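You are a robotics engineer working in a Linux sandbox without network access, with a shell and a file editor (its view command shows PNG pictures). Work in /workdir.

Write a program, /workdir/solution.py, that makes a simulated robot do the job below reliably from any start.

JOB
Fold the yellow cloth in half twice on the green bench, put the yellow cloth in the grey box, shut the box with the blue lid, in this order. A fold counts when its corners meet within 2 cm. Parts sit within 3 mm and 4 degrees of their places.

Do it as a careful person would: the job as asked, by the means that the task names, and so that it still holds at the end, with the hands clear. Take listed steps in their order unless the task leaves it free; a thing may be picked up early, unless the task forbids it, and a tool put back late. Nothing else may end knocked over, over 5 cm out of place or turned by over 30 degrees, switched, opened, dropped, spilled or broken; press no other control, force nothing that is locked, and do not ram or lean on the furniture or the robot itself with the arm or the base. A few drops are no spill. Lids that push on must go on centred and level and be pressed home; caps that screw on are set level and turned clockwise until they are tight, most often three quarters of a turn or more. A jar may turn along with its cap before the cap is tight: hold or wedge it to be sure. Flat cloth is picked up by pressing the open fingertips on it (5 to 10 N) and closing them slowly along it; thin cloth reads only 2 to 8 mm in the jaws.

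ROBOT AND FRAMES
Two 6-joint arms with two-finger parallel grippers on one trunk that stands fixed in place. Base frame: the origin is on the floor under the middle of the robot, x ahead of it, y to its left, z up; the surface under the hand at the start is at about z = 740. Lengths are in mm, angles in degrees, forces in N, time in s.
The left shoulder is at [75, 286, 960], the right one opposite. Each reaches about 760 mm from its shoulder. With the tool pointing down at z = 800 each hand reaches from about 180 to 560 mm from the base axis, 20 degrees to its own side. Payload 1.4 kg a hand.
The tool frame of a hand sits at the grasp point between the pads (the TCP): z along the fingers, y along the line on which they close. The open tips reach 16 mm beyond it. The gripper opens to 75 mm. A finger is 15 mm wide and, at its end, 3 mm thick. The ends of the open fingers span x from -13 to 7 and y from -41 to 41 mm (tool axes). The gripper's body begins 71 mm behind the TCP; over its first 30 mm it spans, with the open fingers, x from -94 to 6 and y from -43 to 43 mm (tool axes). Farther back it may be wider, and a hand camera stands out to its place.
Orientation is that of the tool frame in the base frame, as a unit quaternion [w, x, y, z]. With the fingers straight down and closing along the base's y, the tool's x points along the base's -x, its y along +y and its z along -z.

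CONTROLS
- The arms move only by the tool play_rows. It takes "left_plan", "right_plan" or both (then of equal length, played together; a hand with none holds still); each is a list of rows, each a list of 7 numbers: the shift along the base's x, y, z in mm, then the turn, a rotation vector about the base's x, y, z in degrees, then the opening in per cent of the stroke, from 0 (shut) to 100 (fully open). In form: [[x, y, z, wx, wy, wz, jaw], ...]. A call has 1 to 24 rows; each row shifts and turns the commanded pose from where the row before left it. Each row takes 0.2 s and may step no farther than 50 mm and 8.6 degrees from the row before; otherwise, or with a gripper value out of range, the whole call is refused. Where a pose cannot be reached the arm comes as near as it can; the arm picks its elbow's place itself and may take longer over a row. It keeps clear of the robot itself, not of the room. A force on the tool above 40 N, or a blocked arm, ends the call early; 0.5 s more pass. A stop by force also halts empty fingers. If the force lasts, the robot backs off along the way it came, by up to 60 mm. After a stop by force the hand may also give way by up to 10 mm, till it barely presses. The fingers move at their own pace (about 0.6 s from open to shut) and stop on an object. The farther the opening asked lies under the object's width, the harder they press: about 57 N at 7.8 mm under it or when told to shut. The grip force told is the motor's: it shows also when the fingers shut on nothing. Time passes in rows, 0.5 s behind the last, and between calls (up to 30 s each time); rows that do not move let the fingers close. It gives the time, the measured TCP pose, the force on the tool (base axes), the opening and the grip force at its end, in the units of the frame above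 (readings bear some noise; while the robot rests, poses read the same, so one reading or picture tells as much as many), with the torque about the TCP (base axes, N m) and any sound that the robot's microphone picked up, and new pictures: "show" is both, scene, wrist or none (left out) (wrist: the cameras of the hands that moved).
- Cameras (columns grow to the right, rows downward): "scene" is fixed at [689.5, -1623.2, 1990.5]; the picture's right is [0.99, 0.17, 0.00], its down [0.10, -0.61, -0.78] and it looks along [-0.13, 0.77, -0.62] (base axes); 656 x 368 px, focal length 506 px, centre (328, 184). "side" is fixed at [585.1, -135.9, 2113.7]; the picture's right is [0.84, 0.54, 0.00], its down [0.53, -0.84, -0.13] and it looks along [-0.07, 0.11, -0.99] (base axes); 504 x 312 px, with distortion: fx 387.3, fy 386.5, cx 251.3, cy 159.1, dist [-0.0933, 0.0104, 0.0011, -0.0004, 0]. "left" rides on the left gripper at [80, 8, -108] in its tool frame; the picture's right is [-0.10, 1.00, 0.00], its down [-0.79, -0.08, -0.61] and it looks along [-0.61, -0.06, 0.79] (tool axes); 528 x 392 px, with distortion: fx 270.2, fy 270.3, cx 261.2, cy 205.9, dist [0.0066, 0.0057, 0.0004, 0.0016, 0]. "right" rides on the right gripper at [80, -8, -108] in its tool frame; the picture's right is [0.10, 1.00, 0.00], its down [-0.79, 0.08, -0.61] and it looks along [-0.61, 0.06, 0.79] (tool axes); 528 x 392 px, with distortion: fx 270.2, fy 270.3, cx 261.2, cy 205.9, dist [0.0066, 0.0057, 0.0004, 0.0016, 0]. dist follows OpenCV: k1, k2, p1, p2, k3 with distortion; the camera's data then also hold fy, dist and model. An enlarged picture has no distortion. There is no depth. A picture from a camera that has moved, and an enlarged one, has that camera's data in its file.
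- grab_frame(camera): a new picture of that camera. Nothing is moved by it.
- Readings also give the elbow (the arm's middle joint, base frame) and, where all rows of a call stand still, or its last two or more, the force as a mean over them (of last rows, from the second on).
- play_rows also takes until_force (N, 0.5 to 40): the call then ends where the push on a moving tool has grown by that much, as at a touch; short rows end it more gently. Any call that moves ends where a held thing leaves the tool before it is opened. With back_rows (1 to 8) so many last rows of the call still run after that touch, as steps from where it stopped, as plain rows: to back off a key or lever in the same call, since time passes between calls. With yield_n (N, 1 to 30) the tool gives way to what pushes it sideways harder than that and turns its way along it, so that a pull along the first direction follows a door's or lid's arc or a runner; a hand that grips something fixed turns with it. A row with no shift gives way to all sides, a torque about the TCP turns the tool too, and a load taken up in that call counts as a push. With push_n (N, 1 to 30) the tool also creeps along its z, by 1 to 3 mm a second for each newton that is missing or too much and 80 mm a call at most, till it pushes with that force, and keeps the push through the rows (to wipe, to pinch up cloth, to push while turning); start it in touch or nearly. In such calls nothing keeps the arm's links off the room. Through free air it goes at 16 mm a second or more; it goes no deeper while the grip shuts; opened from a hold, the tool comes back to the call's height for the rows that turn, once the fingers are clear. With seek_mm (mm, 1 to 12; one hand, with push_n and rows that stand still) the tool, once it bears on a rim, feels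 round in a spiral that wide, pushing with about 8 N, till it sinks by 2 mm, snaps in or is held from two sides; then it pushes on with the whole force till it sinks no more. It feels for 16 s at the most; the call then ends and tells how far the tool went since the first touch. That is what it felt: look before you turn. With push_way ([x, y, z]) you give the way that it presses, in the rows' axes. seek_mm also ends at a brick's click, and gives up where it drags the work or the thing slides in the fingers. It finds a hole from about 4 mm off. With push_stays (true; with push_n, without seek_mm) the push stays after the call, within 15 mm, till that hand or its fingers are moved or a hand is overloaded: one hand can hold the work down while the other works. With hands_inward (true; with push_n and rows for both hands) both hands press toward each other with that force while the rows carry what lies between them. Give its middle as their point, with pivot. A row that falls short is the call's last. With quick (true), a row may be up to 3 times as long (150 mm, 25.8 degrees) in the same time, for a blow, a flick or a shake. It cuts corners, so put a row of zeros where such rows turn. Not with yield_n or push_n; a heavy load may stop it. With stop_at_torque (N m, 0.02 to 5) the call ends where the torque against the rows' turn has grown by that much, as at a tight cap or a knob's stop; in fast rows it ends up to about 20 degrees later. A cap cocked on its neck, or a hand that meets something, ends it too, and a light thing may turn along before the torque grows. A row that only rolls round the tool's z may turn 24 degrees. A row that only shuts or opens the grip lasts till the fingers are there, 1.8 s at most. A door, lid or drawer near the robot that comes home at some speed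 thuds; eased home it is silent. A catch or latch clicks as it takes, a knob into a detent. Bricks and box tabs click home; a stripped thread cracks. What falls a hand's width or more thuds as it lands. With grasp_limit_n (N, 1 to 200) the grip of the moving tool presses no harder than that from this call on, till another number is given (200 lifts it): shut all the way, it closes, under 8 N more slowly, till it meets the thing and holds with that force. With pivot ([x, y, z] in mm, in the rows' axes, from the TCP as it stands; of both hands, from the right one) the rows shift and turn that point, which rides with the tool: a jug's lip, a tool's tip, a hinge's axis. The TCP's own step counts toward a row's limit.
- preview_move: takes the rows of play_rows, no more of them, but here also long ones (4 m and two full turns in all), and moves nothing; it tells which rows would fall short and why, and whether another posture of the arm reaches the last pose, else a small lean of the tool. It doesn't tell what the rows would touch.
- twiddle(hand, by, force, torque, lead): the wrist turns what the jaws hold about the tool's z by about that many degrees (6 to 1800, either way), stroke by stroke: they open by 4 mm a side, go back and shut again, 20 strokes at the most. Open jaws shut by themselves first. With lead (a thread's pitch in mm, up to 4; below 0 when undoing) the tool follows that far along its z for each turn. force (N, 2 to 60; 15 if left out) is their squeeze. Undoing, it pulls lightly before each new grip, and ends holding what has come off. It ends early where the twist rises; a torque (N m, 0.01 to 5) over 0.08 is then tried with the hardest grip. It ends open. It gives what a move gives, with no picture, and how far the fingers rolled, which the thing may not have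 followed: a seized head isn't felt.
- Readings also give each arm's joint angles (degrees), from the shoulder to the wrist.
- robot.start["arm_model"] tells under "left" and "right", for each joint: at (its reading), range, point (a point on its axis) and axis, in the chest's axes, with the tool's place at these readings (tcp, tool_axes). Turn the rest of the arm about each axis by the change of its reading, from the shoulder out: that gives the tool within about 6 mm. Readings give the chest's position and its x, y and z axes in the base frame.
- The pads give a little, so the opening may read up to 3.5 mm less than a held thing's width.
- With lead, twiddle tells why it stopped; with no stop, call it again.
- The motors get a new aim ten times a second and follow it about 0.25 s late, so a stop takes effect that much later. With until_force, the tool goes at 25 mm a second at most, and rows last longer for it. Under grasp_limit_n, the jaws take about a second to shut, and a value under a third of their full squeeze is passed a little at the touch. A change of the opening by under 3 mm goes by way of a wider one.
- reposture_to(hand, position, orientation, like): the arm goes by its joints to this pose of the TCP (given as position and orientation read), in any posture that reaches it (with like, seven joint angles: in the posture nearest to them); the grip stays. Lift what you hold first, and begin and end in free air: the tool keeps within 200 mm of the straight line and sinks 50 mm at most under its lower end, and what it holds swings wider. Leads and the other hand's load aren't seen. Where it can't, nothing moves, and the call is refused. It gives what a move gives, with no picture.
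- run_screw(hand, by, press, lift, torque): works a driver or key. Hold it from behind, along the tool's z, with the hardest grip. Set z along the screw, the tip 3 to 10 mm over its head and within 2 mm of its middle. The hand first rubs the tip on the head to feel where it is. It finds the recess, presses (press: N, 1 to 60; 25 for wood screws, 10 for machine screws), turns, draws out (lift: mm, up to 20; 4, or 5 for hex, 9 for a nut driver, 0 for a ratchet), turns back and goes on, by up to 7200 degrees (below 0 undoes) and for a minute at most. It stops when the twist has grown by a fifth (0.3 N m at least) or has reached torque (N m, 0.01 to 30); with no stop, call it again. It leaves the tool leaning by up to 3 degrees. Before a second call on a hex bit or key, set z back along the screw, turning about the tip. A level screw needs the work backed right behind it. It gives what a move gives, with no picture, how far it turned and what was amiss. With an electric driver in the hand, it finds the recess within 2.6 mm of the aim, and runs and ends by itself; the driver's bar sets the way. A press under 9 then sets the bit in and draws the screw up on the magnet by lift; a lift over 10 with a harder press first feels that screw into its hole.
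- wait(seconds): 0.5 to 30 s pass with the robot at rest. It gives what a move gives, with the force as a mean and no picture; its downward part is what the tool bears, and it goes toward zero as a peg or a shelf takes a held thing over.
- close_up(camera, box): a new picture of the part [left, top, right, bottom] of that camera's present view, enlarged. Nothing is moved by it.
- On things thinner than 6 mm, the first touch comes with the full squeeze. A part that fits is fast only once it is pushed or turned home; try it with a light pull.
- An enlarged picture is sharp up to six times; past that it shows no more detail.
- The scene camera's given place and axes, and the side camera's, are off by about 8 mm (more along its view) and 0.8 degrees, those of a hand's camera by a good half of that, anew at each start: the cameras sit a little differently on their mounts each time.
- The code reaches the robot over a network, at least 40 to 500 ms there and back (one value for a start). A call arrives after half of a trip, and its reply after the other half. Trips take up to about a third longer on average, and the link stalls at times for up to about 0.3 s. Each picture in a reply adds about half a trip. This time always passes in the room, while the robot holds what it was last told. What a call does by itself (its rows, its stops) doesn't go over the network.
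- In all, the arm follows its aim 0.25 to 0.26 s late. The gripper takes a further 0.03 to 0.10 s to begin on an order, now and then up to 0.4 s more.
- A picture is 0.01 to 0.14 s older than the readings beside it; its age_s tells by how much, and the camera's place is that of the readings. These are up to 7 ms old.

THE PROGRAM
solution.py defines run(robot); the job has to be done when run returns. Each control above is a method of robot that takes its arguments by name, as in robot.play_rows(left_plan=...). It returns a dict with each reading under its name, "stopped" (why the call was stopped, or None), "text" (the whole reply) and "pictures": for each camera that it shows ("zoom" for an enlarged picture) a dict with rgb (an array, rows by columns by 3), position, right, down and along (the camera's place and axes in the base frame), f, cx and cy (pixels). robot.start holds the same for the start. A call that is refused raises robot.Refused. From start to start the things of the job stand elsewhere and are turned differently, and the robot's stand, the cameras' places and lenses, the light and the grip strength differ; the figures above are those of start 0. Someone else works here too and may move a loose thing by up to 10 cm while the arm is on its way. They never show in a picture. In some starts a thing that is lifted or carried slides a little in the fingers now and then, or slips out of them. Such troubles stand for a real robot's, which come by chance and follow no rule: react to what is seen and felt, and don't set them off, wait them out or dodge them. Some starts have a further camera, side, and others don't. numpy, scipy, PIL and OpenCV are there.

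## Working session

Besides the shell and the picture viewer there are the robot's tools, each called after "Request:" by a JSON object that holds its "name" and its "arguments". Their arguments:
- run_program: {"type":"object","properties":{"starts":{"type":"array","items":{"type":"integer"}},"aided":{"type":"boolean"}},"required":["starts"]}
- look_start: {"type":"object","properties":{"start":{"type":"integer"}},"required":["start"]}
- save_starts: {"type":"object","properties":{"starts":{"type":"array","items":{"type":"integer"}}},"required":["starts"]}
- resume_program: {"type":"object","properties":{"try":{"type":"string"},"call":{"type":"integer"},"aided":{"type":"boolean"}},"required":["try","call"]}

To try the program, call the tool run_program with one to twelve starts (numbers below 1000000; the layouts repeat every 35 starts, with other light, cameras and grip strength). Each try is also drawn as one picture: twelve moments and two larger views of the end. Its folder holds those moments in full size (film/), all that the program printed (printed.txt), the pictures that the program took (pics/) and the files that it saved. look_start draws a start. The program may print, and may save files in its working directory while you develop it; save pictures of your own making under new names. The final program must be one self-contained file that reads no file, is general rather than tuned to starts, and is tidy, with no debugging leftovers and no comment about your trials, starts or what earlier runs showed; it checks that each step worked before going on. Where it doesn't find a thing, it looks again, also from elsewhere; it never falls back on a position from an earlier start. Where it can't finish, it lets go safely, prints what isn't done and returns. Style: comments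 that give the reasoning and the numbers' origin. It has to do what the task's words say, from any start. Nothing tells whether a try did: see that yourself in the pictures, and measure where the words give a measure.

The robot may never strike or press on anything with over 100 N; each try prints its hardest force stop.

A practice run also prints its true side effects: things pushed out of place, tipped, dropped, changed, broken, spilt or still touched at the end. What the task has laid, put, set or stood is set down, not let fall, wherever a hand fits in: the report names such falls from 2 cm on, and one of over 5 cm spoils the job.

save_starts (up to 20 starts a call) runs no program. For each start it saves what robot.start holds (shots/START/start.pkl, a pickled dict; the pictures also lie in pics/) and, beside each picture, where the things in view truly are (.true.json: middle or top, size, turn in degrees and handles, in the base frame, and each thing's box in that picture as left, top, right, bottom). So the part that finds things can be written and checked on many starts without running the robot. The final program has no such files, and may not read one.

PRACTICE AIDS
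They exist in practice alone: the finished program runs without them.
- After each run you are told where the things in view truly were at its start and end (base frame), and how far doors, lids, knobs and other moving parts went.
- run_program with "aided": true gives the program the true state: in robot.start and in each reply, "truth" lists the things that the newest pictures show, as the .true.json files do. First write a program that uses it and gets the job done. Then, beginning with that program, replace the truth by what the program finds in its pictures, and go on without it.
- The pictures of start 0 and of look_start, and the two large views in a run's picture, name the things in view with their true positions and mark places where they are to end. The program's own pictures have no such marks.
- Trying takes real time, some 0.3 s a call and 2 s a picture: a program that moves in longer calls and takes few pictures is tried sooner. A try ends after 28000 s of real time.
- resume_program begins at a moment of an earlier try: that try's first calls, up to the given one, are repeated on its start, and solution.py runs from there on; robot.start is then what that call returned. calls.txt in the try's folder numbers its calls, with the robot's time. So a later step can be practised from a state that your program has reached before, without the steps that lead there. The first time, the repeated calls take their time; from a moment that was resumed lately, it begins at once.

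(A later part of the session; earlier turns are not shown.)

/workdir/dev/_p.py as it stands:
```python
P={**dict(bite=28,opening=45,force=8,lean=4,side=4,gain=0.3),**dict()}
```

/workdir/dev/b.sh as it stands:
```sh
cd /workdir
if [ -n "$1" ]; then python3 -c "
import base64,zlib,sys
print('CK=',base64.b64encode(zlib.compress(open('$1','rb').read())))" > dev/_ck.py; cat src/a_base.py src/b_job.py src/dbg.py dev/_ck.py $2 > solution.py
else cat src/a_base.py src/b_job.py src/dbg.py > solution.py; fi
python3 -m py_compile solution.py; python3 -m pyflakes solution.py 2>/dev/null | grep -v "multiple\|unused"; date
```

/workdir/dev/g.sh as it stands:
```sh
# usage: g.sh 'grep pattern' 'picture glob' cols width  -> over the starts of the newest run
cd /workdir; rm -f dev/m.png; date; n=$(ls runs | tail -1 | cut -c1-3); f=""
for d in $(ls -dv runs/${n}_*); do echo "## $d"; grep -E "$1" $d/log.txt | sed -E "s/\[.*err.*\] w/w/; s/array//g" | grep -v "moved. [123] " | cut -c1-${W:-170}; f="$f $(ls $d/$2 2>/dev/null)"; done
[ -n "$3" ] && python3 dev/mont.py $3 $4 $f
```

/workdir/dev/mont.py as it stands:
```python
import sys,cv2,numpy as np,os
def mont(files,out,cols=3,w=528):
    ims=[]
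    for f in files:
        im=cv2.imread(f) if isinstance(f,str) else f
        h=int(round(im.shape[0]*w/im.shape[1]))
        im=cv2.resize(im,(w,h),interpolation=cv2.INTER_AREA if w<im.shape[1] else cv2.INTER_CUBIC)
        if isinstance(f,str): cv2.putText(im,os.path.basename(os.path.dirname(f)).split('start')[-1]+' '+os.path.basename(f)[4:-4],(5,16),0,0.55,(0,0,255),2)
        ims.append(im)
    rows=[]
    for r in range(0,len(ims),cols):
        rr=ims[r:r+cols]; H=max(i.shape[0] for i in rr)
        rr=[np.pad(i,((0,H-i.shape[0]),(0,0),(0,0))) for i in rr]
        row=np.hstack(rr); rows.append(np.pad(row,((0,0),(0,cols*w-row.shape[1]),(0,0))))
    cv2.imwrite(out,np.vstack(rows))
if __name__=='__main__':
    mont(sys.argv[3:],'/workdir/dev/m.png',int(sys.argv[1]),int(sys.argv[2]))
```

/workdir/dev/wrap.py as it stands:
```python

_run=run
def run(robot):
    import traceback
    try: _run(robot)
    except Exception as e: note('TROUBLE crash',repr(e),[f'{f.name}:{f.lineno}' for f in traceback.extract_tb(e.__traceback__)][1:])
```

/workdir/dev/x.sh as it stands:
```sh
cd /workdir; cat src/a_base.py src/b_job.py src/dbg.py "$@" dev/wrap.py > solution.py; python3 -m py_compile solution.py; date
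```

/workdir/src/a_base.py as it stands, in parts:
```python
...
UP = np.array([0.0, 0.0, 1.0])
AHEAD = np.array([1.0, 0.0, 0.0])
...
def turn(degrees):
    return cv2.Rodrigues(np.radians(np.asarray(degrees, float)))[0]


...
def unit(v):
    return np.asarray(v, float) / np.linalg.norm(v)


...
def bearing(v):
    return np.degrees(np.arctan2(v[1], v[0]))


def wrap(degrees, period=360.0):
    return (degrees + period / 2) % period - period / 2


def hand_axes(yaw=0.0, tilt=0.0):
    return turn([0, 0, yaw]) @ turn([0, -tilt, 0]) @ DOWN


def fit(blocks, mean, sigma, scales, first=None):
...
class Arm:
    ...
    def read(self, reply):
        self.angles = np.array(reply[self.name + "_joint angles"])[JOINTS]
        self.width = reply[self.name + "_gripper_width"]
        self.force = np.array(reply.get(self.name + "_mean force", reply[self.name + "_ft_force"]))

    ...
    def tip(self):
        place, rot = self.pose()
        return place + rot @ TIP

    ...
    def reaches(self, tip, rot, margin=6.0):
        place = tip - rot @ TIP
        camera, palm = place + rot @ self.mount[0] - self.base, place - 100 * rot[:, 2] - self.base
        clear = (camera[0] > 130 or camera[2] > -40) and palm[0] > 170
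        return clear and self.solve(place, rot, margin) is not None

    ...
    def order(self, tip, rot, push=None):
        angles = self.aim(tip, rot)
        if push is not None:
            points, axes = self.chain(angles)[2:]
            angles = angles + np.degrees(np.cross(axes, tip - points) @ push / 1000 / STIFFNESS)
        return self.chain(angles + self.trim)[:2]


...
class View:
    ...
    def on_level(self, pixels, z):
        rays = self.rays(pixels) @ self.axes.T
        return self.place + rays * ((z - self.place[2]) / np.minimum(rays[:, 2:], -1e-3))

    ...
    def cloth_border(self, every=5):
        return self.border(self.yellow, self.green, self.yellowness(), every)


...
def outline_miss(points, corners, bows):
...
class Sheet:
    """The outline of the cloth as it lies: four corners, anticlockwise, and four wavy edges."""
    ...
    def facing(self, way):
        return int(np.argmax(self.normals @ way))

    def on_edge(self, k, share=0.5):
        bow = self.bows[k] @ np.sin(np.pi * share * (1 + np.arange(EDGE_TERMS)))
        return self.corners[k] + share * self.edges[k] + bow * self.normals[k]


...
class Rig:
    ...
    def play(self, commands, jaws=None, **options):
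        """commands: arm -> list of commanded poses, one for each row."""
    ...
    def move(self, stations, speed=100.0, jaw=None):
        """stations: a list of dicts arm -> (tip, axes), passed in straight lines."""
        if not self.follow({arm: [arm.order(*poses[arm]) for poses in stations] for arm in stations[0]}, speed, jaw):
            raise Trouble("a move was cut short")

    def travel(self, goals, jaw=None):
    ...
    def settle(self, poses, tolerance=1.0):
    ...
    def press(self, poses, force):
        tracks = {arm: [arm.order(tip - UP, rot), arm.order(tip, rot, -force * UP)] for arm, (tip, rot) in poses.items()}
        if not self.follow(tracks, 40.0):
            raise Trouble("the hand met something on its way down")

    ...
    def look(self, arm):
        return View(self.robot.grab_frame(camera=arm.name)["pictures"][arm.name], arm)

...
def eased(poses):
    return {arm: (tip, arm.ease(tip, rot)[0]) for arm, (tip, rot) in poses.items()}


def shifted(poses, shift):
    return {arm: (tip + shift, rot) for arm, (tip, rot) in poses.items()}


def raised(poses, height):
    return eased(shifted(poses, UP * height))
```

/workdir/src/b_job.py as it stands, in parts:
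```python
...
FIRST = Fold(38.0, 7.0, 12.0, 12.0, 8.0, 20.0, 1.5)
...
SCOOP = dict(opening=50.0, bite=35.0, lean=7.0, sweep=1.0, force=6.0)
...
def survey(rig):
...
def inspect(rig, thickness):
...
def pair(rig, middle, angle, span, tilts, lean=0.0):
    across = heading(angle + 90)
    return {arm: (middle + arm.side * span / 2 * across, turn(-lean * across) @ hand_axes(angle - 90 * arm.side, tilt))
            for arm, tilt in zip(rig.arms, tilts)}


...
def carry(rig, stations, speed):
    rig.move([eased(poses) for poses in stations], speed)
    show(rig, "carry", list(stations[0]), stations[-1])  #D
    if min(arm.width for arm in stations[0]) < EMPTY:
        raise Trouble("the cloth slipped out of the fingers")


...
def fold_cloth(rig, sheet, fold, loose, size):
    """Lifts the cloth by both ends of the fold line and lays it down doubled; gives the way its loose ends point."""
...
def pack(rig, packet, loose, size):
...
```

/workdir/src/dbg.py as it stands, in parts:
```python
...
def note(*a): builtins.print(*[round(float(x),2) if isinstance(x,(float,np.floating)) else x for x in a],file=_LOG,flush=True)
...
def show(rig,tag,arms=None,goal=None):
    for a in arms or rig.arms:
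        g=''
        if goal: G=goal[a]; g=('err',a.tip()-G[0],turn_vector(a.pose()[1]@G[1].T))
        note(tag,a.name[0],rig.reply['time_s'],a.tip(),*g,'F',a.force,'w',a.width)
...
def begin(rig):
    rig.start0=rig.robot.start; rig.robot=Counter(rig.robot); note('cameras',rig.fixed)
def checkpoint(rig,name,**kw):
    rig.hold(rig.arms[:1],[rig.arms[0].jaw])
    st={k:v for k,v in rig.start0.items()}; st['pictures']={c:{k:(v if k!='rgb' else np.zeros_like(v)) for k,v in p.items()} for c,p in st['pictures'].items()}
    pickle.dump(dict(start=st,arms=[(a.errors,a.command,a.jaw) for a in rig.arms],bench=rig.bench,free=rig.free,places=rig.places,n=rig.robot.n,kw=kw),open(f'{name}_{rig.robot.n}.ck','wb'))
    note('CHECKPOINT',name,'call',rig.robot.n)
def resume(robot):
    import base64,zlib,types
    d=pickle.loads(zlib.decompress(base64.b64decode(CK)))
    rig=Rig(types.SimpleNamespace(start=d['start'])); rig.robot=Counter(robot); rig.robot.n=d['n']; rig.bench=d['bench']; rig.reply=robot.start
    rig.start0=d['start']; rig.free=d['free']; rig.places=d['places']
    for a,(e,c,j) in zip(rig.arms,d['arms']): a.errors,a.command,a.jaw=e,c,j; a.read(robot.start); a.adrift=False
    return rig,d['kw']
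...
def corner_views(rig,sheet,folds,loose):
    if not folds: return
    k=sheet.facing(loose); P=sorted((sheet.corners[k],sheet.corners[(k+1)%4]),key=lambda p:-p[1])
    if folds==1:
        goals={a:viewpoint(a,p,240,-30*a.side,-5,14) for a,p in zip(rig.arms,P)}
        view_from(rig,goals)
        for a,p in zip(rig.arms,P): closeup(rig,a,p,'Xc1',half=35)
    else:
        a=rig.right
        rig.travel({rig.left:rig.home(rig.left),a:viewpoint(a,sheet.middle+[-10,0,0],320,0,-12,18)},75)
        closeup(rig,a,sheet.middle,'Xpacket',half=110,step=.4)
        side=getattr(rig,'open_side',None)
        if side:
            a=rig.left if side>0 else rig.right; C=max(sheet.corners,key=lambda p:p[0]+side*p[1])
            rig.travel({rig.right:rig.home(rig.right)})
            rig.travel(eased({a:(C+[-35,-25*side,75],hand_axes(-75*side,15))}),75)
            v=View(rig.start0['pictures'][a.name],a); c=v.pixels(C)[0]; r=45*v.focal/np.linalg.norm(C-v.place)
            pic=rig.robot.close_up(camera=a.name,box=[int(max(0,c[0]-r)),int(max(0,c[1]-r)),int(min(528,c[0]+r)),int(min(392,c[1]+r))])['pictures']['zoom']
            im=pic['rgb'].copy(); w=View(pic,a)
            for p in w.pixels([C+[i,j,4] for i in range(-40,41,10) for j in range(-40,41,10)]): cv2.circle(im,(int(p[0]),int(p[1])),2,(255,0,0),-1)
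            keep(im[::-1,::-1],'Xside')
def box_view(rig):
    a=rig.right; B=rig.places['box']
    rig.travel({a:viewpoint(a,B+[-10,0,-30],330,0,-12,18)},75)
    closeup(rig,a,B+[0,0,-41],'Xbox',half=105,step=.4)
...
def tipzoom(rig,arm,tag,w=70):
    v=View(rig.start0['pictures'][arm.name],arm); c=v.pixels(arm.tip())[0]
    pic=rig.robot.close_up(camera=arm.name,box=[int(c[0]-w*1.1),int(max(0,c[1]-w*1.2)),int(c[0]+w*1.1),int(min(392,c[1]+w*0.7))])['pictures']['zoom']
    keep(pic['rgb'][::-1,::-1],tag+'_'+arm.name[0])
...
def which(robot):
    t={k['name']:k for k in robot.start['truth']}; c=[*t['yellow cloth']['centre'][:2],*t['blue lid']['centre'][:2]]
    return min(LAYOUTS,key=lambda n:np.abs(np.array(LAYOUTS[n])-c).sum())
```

View /workdir/dev/m.png

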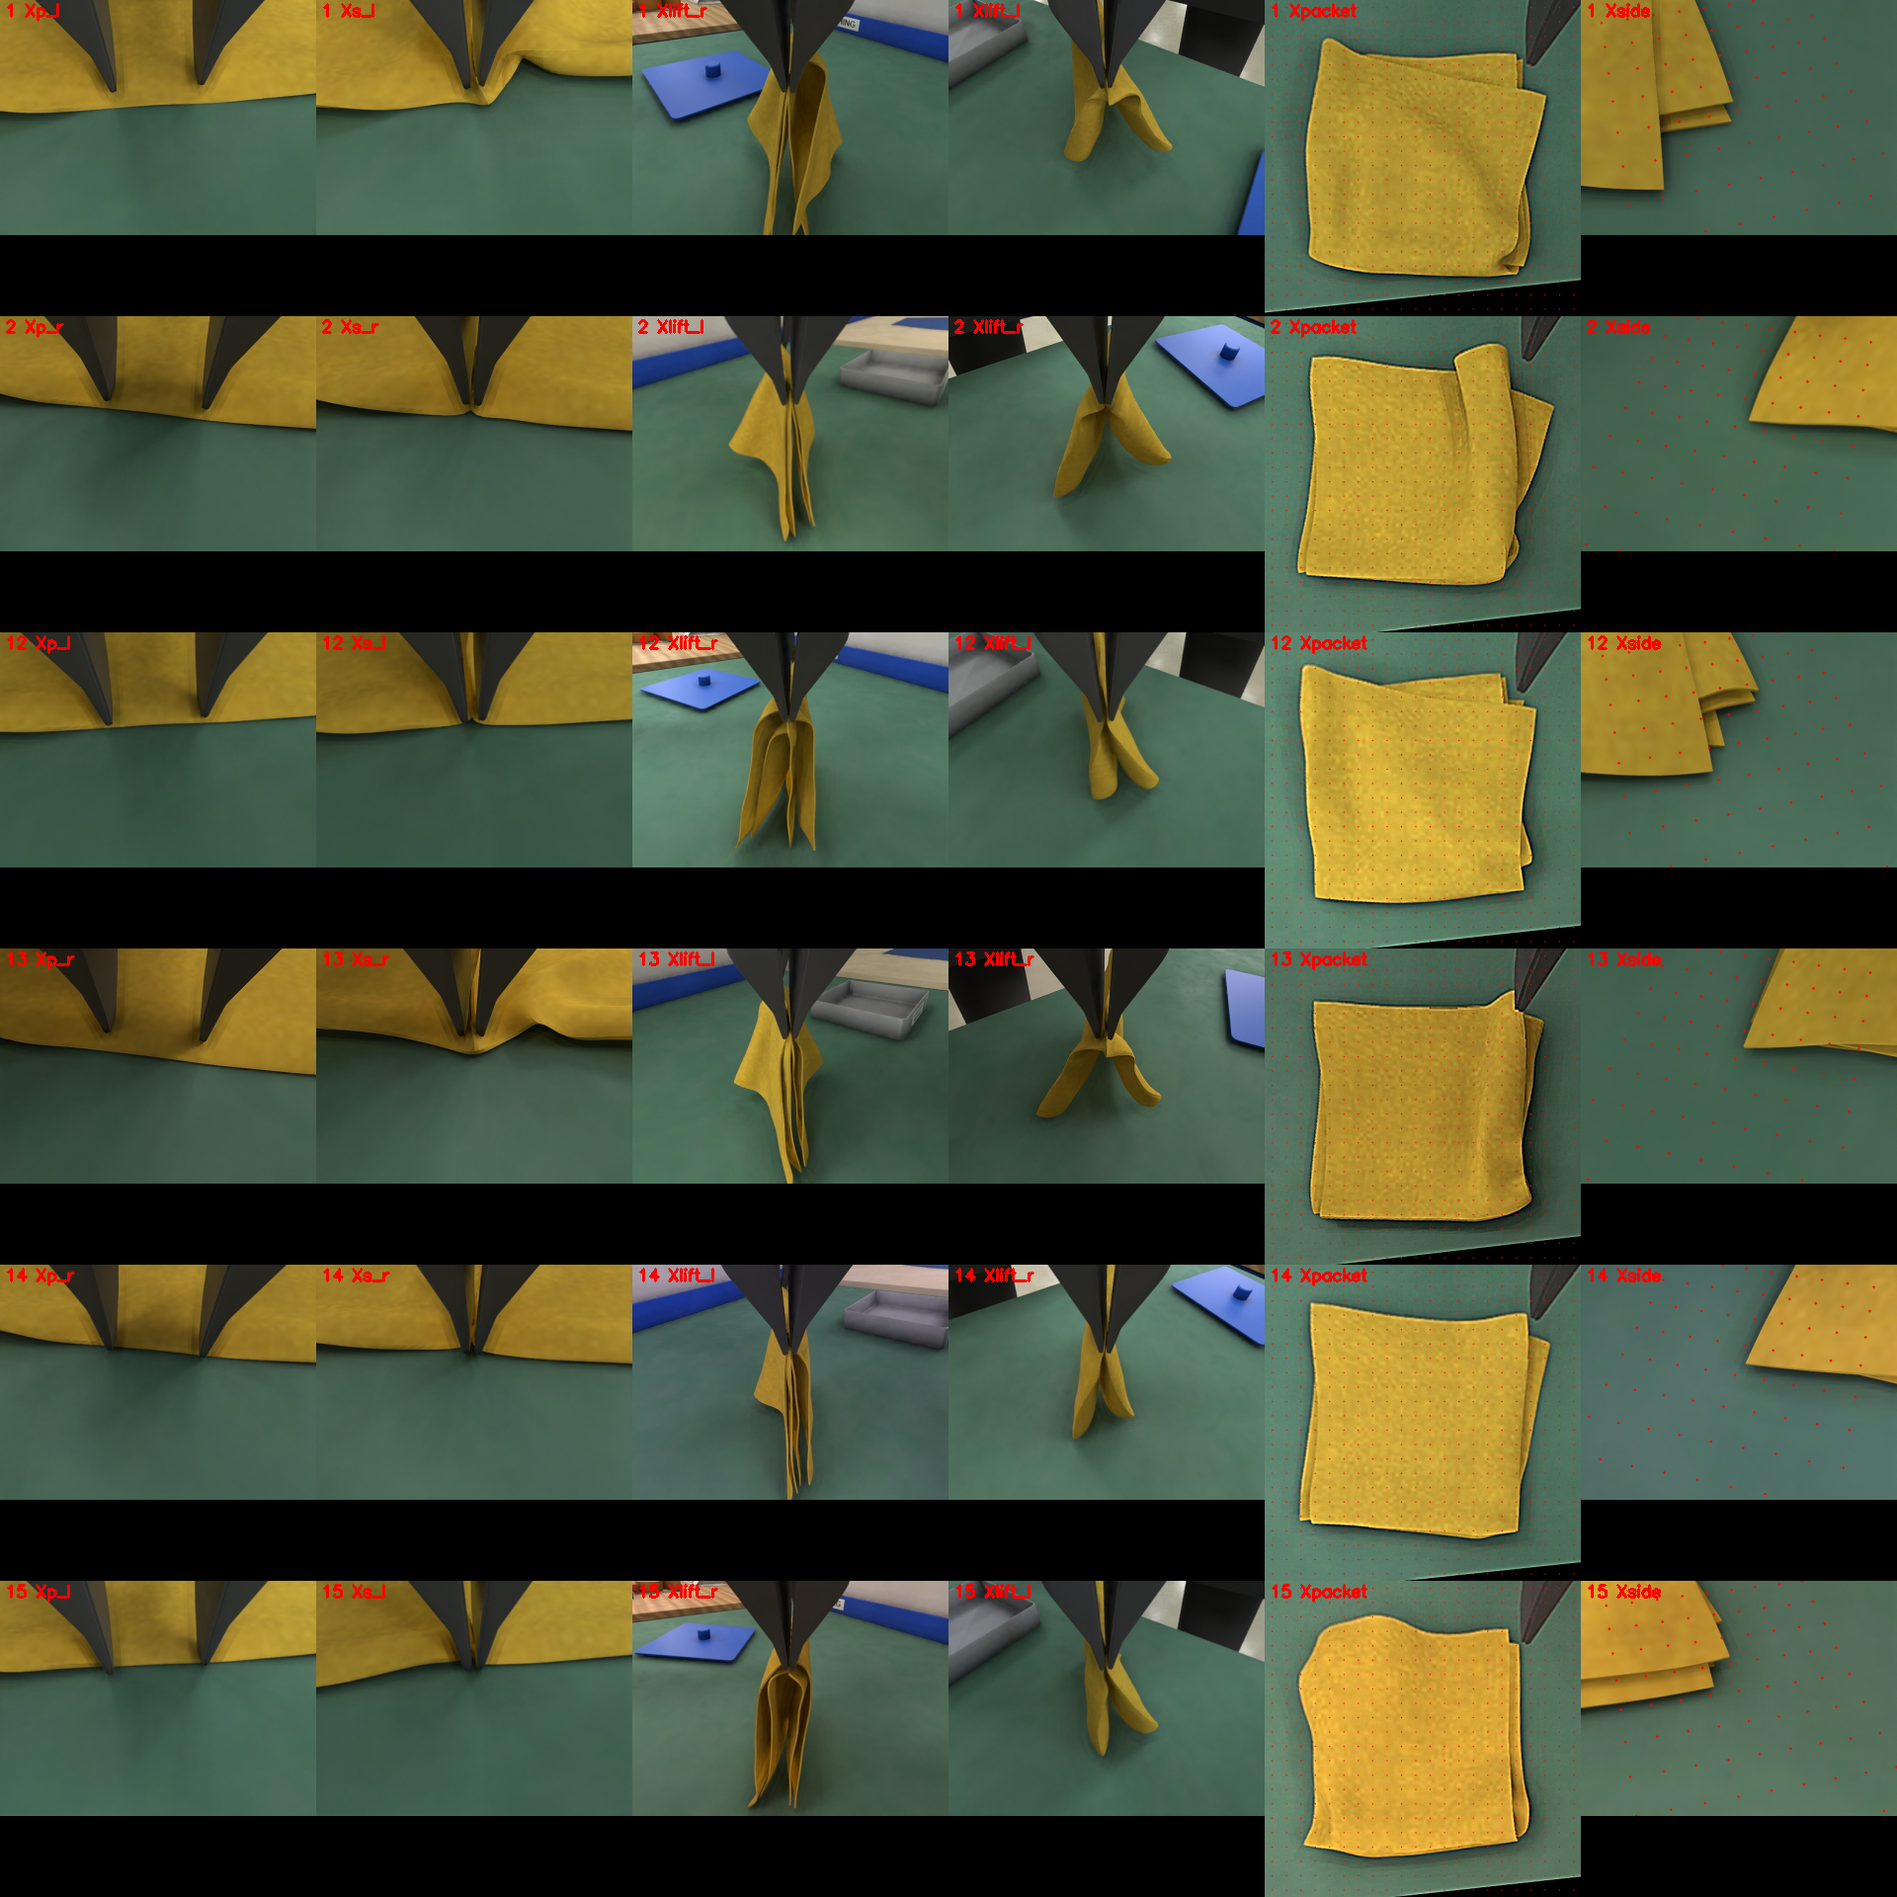

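```bash
cd /workdir && cat > dev/e18.py <<'EOF'
TILTS=((24,24),(19,29),(29,19),(14,34),(34,14))
def side_by_side(rig, middle, angle, span, leans, spare=0.0):
    for lean in leans:
      for tilts in TILTS:
        if all(arm.reaches(tip + spare * way, rot, 4.0) for arm, (tip, rot) in pair(rig, middle, angle, span, tilts, lean).items()
               for way in (unit((tip - arm.base) * [1, 1, 0]), -AHEAD)):
            return np.array(tilts, float), lean
    return None

def sweep(rig, arm, pin, way, opening, force):
    jaws=list(np.linspace(opening,0,2+int(opening/6))[1:])+[0,0]
    rig.play({arm:[arm.order(pin[0]-way*j/2,pin[1],-force*UP+P['side']*way) for j in jaws]},jaws)
    note('  swept',arm.name,'w',arm.width,'lag',(pin[0]-arm.tip())@way,'z',arm.tip()[2]-rig.bench)
    arm.trim=np.zeros(6)

def track(views, sheet, end, bench, shift):
    pivot=sheet.on_edge(end); points=np.vstack([v.on_level(v.cloth_border(3),bench+2) for v in views])
    def local(x,p): return (p-pivot-np.r_[x[:2],0])@turn(UP*x[2])+pivot
    x=np.r_[shift[:2],0]
    for gate in (40,20,10):
        p=local(x,points); off=outline_miss(p[:,:2],sheet.corners[:,:2],sheet.bows)[0]
        near=points[((pivot-p)@sheet.normals[end]<75)&(np.abs(off)<gate)]
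        x=fit([(lambda x:outline_miss(local(x,near)[:,:2],sheet.corners[:,:2],sheet.bows)[0],np.arange(3))],np.r_[shift[:2],0],[30,30,10],[gate/2,gate/4,gate/5],x)
    note('track',x,shift,len(near))
    return Sheet((sheet.corners-pivot)@turn(UP*x[2]).T+pivot+np.r_[x[:2],0],sheet.bows)

def frame(sheet, loose):
    k=sheet.facing(loose); way=unit(sheet.edges[k]); ends=[sheet.corners[k],sheet.corners[(k+1)%4]]
    if way[0]<0: way,ends=-way,ends[::-1]
    return way,-sheet.normals[k],ends

def flip(rig, sheet, loose):
    bite,opening=P['bite'],P['opening']
    way,inward,(near,far)=frame(sheet,loose); angle=bearing(way); span=P['span']
    oa,sa=rig.arms if loose[1]>0 else rig.arms[::-1]
    middle=near+bite*way+(P['inset']+span/2)*inward+UP
    tilts,_=side_by_side(rig,middle-way*opening/2,angle,span,[P['lean']])
    pins=pair(rig,middle,angle,span,tilts,P['lean'])
    radius=(far-near)@way/2-bite
    for drag in range(0,200,10):
        last=side_by_side(rig,middle+(2*radius-drag)*way+10*UP,angle,span,range(0,P['most']+1,5),20)
        if last is not None: break
    note('flip',middle,angle,tilts,'drag',drag,radius,last)
    grips=shifted(pins,-way*opening/2)
    rig.travel(raised(grips,70),opening)
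    rig.move([shifted(grips,25*UP)],80); rig.move([shifted(grips,12*UP)],50); rig.settle(shifted(grips,12*UP))
    rig.press(grips,P['force']); show(rig,'press',None,grips)
    sweep(rig,sa,pins[sa],way,opening,P['force'])
    up=P['up'][0]*way-P['up'][1]*inward+P['up'][2]*UP
    rig.move([{sa:pins[sa]},eased(shifted({sa:pins[sa]},up*[.3,.3,.55])),eased(shifted({sa:pins[sa]},up))],50)
    tipzoom(rig,oa,'Xraised',90)
    sweep(rig,oa,pins[oa],way,opening,P['force2']); tipzoom(rig,oa,'Xshut',90)
    rig.move([{oa:pins[oa]}],80)
    carry(rig,[pair(rig,middle+(35*way+55*UP),angle,span,tilts)],50)
    tipzoom(rig,oa,'Xup',130)
    if drag:
        carry(rig,[pair(rig,middle+(25-drag)*way+55*UP,angle,span,tilts)],50)
    carry(rig,[pair(rig,middle+(radius-15-drag)*way+(radius-5)*UP,angle,span,tilts),pair(rig,middle+(radius+15-drag)*way+(radius-10)*UP,angle,span,last[0],last[1]/2)],60)
    views=[rig.look(a) for a in rig.arms]
    moved=track(views,sheet,sheet.facing(way),rig.bench,-drag*way)
    way,inward,(near,far)=frame(moved,loose); angle=bearing(way)
    end=far-(bite+P['short'])*way+(P['inset']+span/2)*inward
    tilts,lean=side_by_side(rig,end+P['high']*UP,angle,span,range(0,45,5),15); note('release',end,tilts,lean)
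    path=[pair(rig,end-back*way+h*UP,angle,span,tilts,lean) for back,h in ((60,65),(20,25),(0,P['high']))]
    carry(rig,path,50); rig.settle(path[-1])
    tipzoom(rig,oa,'Xlaid',90)
    jaws=[6,14,24,34,44,44]
    rig.play({a:[a.order(*eased(shifted(path[-1],way*j/2))[a]) for j in jaws] for a in rig.arms},jaws)
    end=shifted(path[-1],way*(22+P['iron']))
    rig.move([eased(end),raised(end,70)],50)
    rig.places['cloth']=moved.middle+75*way
    rig.open_side=np.sign(loose[1]); rig.way=way
    return way

D=dict(bite=26,opening=34,force=7,force2=4,side=1,lean=2,high=12,iron=15,span=118,inset=14,up=(35,20,55),most=15,short=2)
VAR={1:{},2:{},12:dict(up=(50,28,60)),13:dict(up=(50,28,60)),14:dict(bite=32,opening=40),15:dict(bite=32,opening=40)}
def run(robot):
    global strip_site,P
    rig=Rig(robot); begin(rig); L,R=rig.arms
    P={**D,**VAR[which(robot)]}; note('VAR',VAR[which(robot)])
    sg=1 if which(robot) in (1,2,14,13) else -1
    strip_site=lambda rig,size:(np.array([445.,-30*sg,rig.bench]),-55*sg)
    sheet=survey(rig); size=sheet.lengths.mean()
    loose=fold_cloth(rig,sheet,FIRST,AHEAD,size)
    sheet=inspect(rig,10.0)
    checkpoint(rig,'s1',sheet=(sheet.corners,sheet.bows),loose=loose,size=size)
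    try: loose=flip(rig,sheet,loose)
    except Trouble as t: note('TROUBLE',t); return
    sheet=inspect(rig,10.0); corner_views(rig,sheet,2,loose)
    checkpoint(rig,'s2',sheet=(sheet.corners,sheet.bows),loose=loose,size=size)
EOF
python3 - <<'EOF'
s=open('/workdir/src/dbg.py').read()
s=s.replace("C=max(sheet.corners,key=lambda p:p[0]+side*p[1])","w=rig.way; o=np.cross(UP,w)*side; C=max(sheet.corners,key=lambda p:p@(w+o))")
s=s.replace("eased({a:(C+[-35,-25*side,75],hand_axes(-75*side,15))})","eased({a:(C-25*w+10*o+45*UP,hand_axes(bearing(w)-80*side,25))})")
s=s.replace("r=45*v.focal","r=35*v.focal").replace("C+[i,j,4]","C+i*rig.way+j*o+4*UP")
open('/workdir/src/dbg.py','w').write(s)
EOF
bash dev/x.sh dev/e18.py
```

```text
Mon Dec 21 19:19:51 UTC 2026
```

Request:
{"name": "run_program", "arguments": {"starts": [1,2,12,13,14,15], "aided": true}}

```text
start 1: the program ran to its end; ended at 117 s after 78 calls; force stops 0; side effects: none; picture: runs/033_start1/film.png
truly, at the start (base frame, mm): yellow cloth middle [479.0, -72.0, 741.0]; green bench top [599.0, -50.0, 740.0], turned -90.0 degrees; box top [450.0, -370.0, 744.0], turned -90.0 degrees; blue lid middle [436.0, 246.0, 758.0], turned 1.0 degrees; grey box middle [450.0, -370.0, 762.0], turned -90.0 degrees
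truly, at the end (base frame, mm): yellow cloth middle [501.0, 0.0, 747.0]; green bench top [599.0, -50.0, 740.0], turned -90.0 degrees; box top [450.0, -370.0, 744.0], turned -90.0 degrees; blue lid middle [436.0, 246.0, 758.0], turned 1.0 degrees; grey box middle [450.0, -370.0, 762.0], turned -90.0 degrees

start 2: the program ran to its end; ended at 77 s after 56 calls; force stops 0; side effects: gc cloth is still touched; picture: runs/033_start2/film.png
truly, at the start (base frame, mm): yellow cloth middle [447.0, -26.0, 741.0]; green bench top [549.0, -50.0, 740.0], turned -90.0 degrees; box top [400.0, -370.0, 744.0], turned -90.0 degrees; blue lid middle [412.0, 326.0, 758.0], turned -103.0 degrees; grey box middle [400.0, -370.0, 762.0], turned -90.0 degrees
truly, at the end (base frame, mm): yellow cloth middle [441.0, -28.0, 754.0]; green bench top [549.0, -50.0, 740.0], turned -90.0 degrees; box top [400.0, -370.0, 744.0], turned -90.0 degrees; blue lid middle [412.0, 326.0, 758.0], turned -103.0 degrees; grey box middle [400.0, -370.0, 762.0], turned -90.0 degrees

start 12: the program ran to its end; ended at 114 s after 78 calls; force stops 0; side effects: none; picture: runs/033_start12/film.png
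truly, at the start (base frame, mm): yellow cloth middle [458.0, -19.0, 741.0]; green bench top [599.0, 0.0, 740.0], turned -90.0 degrees; box top [450.0, -320.0, 744.0], turned -90.0 degrees; blue lid middle [472.0, 371.0, 758.0], turned 111.0 degrees; grey box middle [450.0, -320.0, 762.0], turned -90.0 degrees
truly, at the end (base frame, mm): yellow cloth middle [513.0, -19.0, 745.0]; green bench top [599.0, 0.0, 740.0], turned -90.0 degrees; box top [450.0, -320.0, 744.0], turned -90.0 degrees; blue lid middle [472.0, 371.0, 758.0], turned 111.0 degrees; grey box middle [450.0, -320.0, 762.0], turned -90.0 degrees

start 13: the program ran to its end; ended at 132 s after 82 calls; force stops 0; side effects: none; picture: runs/033_start13/film.png
truly, at the start (base frame, mm): yellow cloth middle [426.0, -17.0, 741.0]; green bench top [599.0, 0.0, 740.0], turned -90.0 degrees; box top [450.0, -320.0, 744.0], turned -90.0 degrees; blue lid middle [504.0, 355.0, 758.0], turned 124.0 degrees; grey box middle [450.0, -320.0, 762.0], turned -90.0 degrees
truly, at the end (base frame, mm): yellow cloth middle [517.0, 14.0, 747.0]; green bench top [599.0, 0.0, 740.0], turned -90.0 degrees; box top [450.0, -320.0, 744.0], turned -90.0 degrees; blue lid middle [504.0, 355.0, 758.0], turned 124.0 degrees; grey box middle [450.0, -320.0, 762.0], turned -90.0 degrees

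start 14: the program ran to its end; ended at 112 s after 77 calls; force stops 0; side effects: none; picture: runs/033_start14/film.png
truly, at the start (base frame, mm): yellow cloth middle [416.0, -40.0, 741.0]; green bench top [549.0, -50.0, 740.0], turned -90.0 degrees; box top [400.0, -370.0, 744.0], turned -90.0 degrees; blue lid middle [440.0, 389.0, 758.0], turned -97.0 degrees; grey box middle [400.0, -370.0, 762.0], turned -90.0 degrees
truly, at the end (base frame, mm): yellow cloth middle [505.0, 12.0, 748.0]; green bench top [549.0, -50.0, 740.0], turned -90.0 degrees; box top [400.0, -370.0, 744.0], turned -90.0 degrees; blue lid middle [440.0, 389.0, 758.0], turned -97.0 degrees; grey box middle [400.0, -370.0, 762.0], turned -90.0 degrees

start 15: the program ran to its end; ended at 134 s after 79 calls; force stops 0; side effects: none; picture: runs/033_start15/film.png
truly, at the start (base frame, mm): yellow cloth middle [434.0, -15.0, 741.0]; green bench top [599.0, 0.0, 740.0], turned -90.0 degrees; box top [450.0, -320.0, 744.0], turned -90.0 degrees; blue lid middle [448.0, 346.0, 758.0], turned -45.0 degrees; grey box middle [450.0, -320.0, 762.0], turned -90.0 degrees
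truly, at the end (base frame, mm): yellow cloth middle [509.0, -27.0, 747.0]; green bench top [599.0, 0.0, 740.0], turned -90.0 degrees; box top [450.0, -320.0, 744.0], turned -90.0 degrees; blue lid middle [448.0, 346.0, 758.0], turned -45.0 degrees; grey box middle [450.0, -320.0, 762.0], turned -90.0 degrees
```

```bash
cd /workdir && bash dev/g.sh 'VAR|flip|swept|track|release|TROUBLE|STOP|moved.*(lid|box)' 'z*X*.png' 6 320
```

```text
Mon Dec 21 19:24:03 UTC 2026
## runs/033_start1
VAR {}
flip [ 349.8 -106.7  740.3] 34.4 [24. 24.] drag 40 126.42 (([34., 14.]), 15)
  swept left w 6.1 lag 9.6 z 3.4
  swept right w 2.2 lag -4.09 z 3.97
track [-35.  -26.    0.6] [-33.  -22.6  -0. ] 112
release [521.8   8.8 739.3] [24. 24.] 15
## runs/033_start2
VAR {}
flip [ 346.  -108.2  741.7] 34.1 [24. 24.] drag 30 125.48 (([29., 19.]), 15)
  swept left w 3.0 lag 9.76 z 4.47
  swept right w 0.2 lag -0.73 z 2.56
TROUBLE the cloth slipped out of the fingers
## runs/033_start12
VAR {'up': (50, 28, 60)}
flip [338.6 110.4 741.5] -34.57 [24. 24.] drag 20 125.83 (([19., 29.]), 15)
  swept right w 3.6 lag 2.29 z 4.3
  swept left w 2.7 lag 0.3 z 2.63
track [-6.9 -4.5 -1.8] [-16.5  11.3   0. ] 146
release [538.  -35.  740.5] [24. 24.] 20
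## runs/033_start13
VAR {'up': (50, 28, 60)}
flip [ 346.1 -104.2  741.5] 34.13 [24. 24.] drag 40 125.71 (([29., 19.]), 15)
  swept left w 3.3 lag 11.22 z 6.07
  swept right w 2.1 lag -5.61 z 3.77
track [-29.1  -3.   -0.7] [-33.1 -22.4  -0. ] 105
release [523.3  33.1 740.5] [24. 24.] 20
## runs/033_start14
VAR {'bite': 32, 'opening': 40}
flip [ 351.  -106.   740.7] 34.42 [24. 24.] drag 30 119.29 (([29., 19.]), 15)
  swept left w 6.4 lag 8.53 z 6.54
  swept right w 1.8 lag 1.24 z 3.77
track [-22.3 -14.    2.2] [-24.7 -17.   -0. ] 120
release [524.5  12.7 739.7] [29. 19.] 15
## runs/033_start15
VAR {'bite': 32, 'opening': 40}
flip [344.9 107.5 740.9] -34.03 [24. 24.] drag 10 118.29 (([19., 29.]), 15)
  swept right w 3.3 lag 5.86 z 4.85
  swept left w 2.1 lag 1.18 z 2.57
track [-4.6 -5.7  1. ] [-8.3  5.6  0. ] 128
release [534.3 -29.9 739.9] [24. 24.] 15
```

View /workdir/dev/m.png

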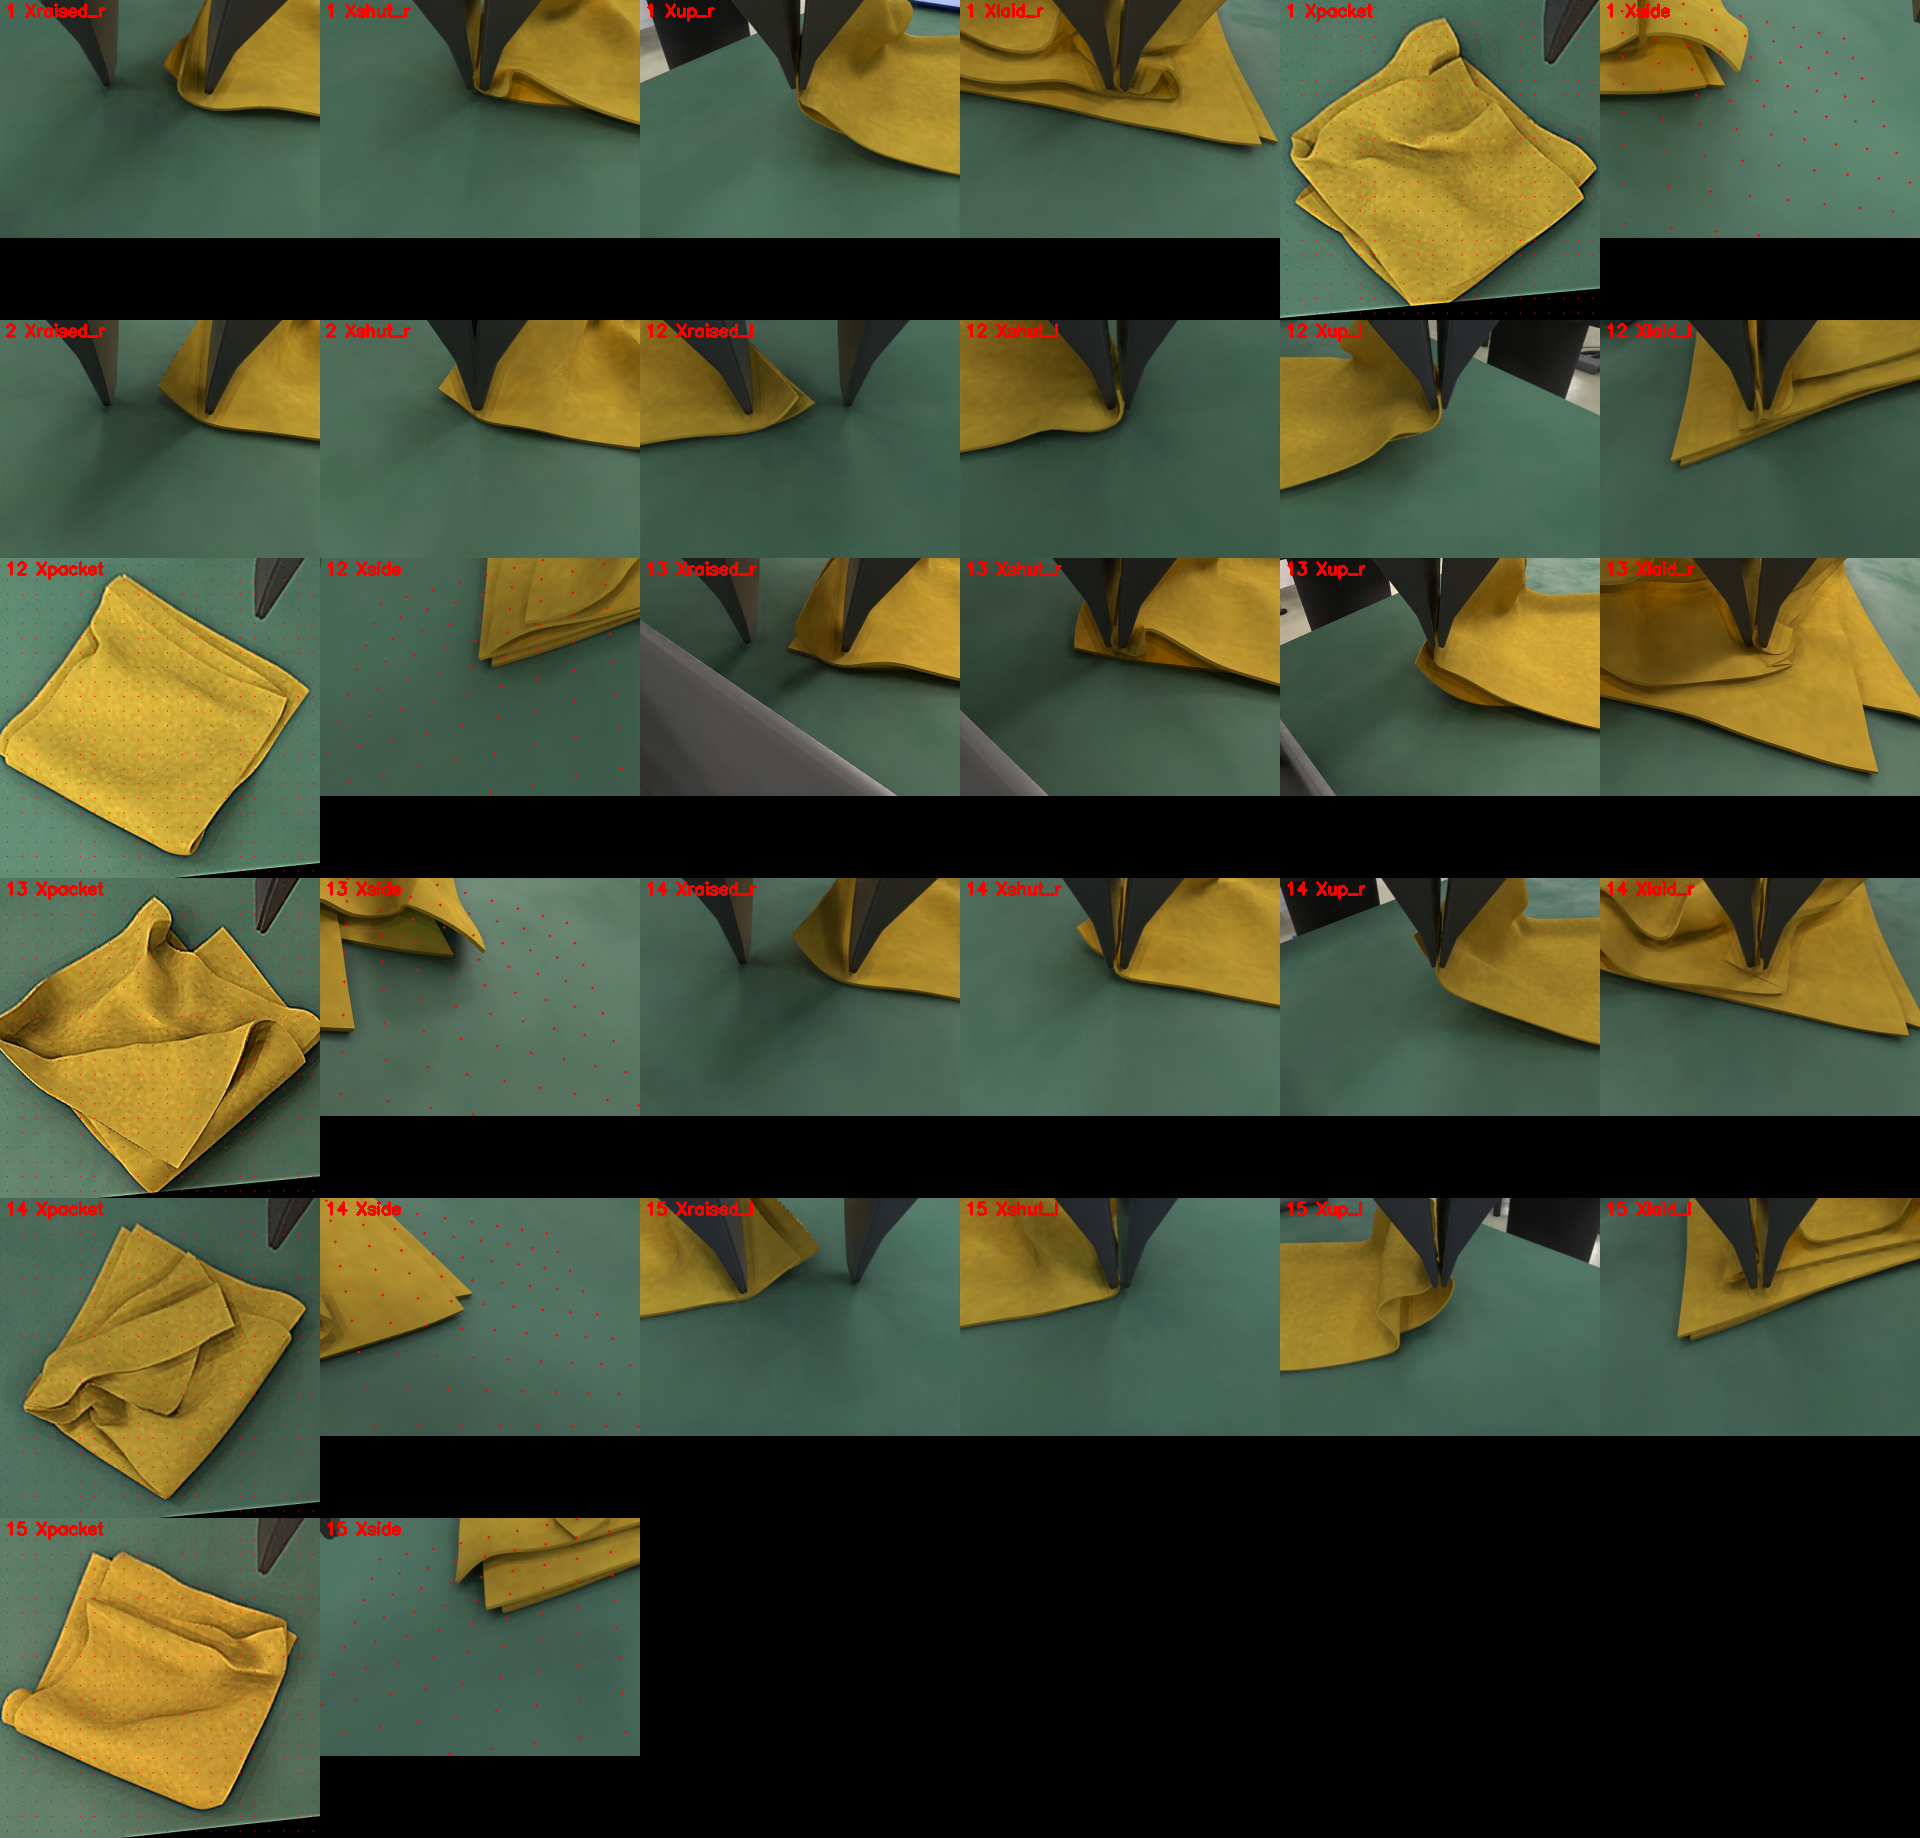

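```bash
cd /workdir && ls runs/033_start12/*.ck runs/032_start1[45]/*.ck runs/031_start[12]/*.ck; cat > dev/e19.py <<'EOF'
def run(robot):
    rig,kw=resume(robot); sheet=Sheet(*kw['sheet']); loose=kw['loose']
    SCOOP.update(P); note(SCOOP)
    pack(rig,sheet,loose,kw['size'])
    box_view(rig)
EOF
cat > dev/v.sh <<'EOF'
# usage: v.sh ck exp.py 'dict(...)'
cd /workdir; echo "P=$3" > dev/_p.py; bash dev/b.sh $1 "$2 dev/_p.py dev/wrap.py"
EOF
bash dev/v.sh runs/033_start12/s2_*.ck dev/e19.py 'dict(lean=4,bite=38,opening=52)'
```

```text
runs/031_start1/s1_39.ck
runs/031_start1/s2_63.ck
runs/031_start2/s1_41.ck
runs/031_start2/s2_66.ck
runs/032_start14/s1_40.ck
runs/032_start14/s2_67.ck
runs/032_start15/s1_41.ck
runs/032_start15/s2_69.ck
runs/033_start12/s1_43.ck
runs/033_start12/s2_78.ck
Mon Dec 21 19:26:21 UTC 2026
```

Request:
{"name": "resume_program", "arguments": {"try": "033_start12", "call": 78, "aided": true}}

```text
start 12: the program ran to its end; ended at 158 s after 25 calls; force stops 0; side effects: none; picture: runs/034_start12/film.png
truly, at the start (base frame, mm): yellow cloth middle [458.0, -19.0, 741.0]; green bench top [599.0, 0.0, 740.0], turned -90.0 degrees; box top [450.0, -320.0, 744.0], turned -90.0 degrees; blue lid middle [472.0, 371.0, 758.0], turned 111.0 degrees; grey box middle [450.0, -320.0, 762.0], turned -90.0 degrees
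truly, at the end (base frame, mm): yellow cloth middle [405.0, -320.0, 756.0]; green bench top [599.0, 0.0, 740.0], turned -90.0 degrees; box top [450.0, -320.0, 744.0], turned -90.0 degrees; blue lid middle [472.0, 371.0, 758.0], turned 111.0 degrees; grey box middle [450.0, -320.0, 762.0], turned -90.0 degrees
```

```bash
cd /workdir && bash dev/g.sh 'shut|carry|TROUBLE|STOP|moved.*(lid|box)' 'z*[XY]*.png' 5 380
```

```text
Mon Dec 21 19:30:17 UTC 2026
## runs/034_start12
  [moved] 79 117.6 blue lid [472.0, 371.0, 758.0] 111.0
  [moved] 79 117.6 grey box [450.0, -320.0, 762.0] -90.0
shut r 133.2 w 8.4
carry r 138.4 w 7.9
carry r 142.7 w 3.1
carry r 149.8 w 3.1
```

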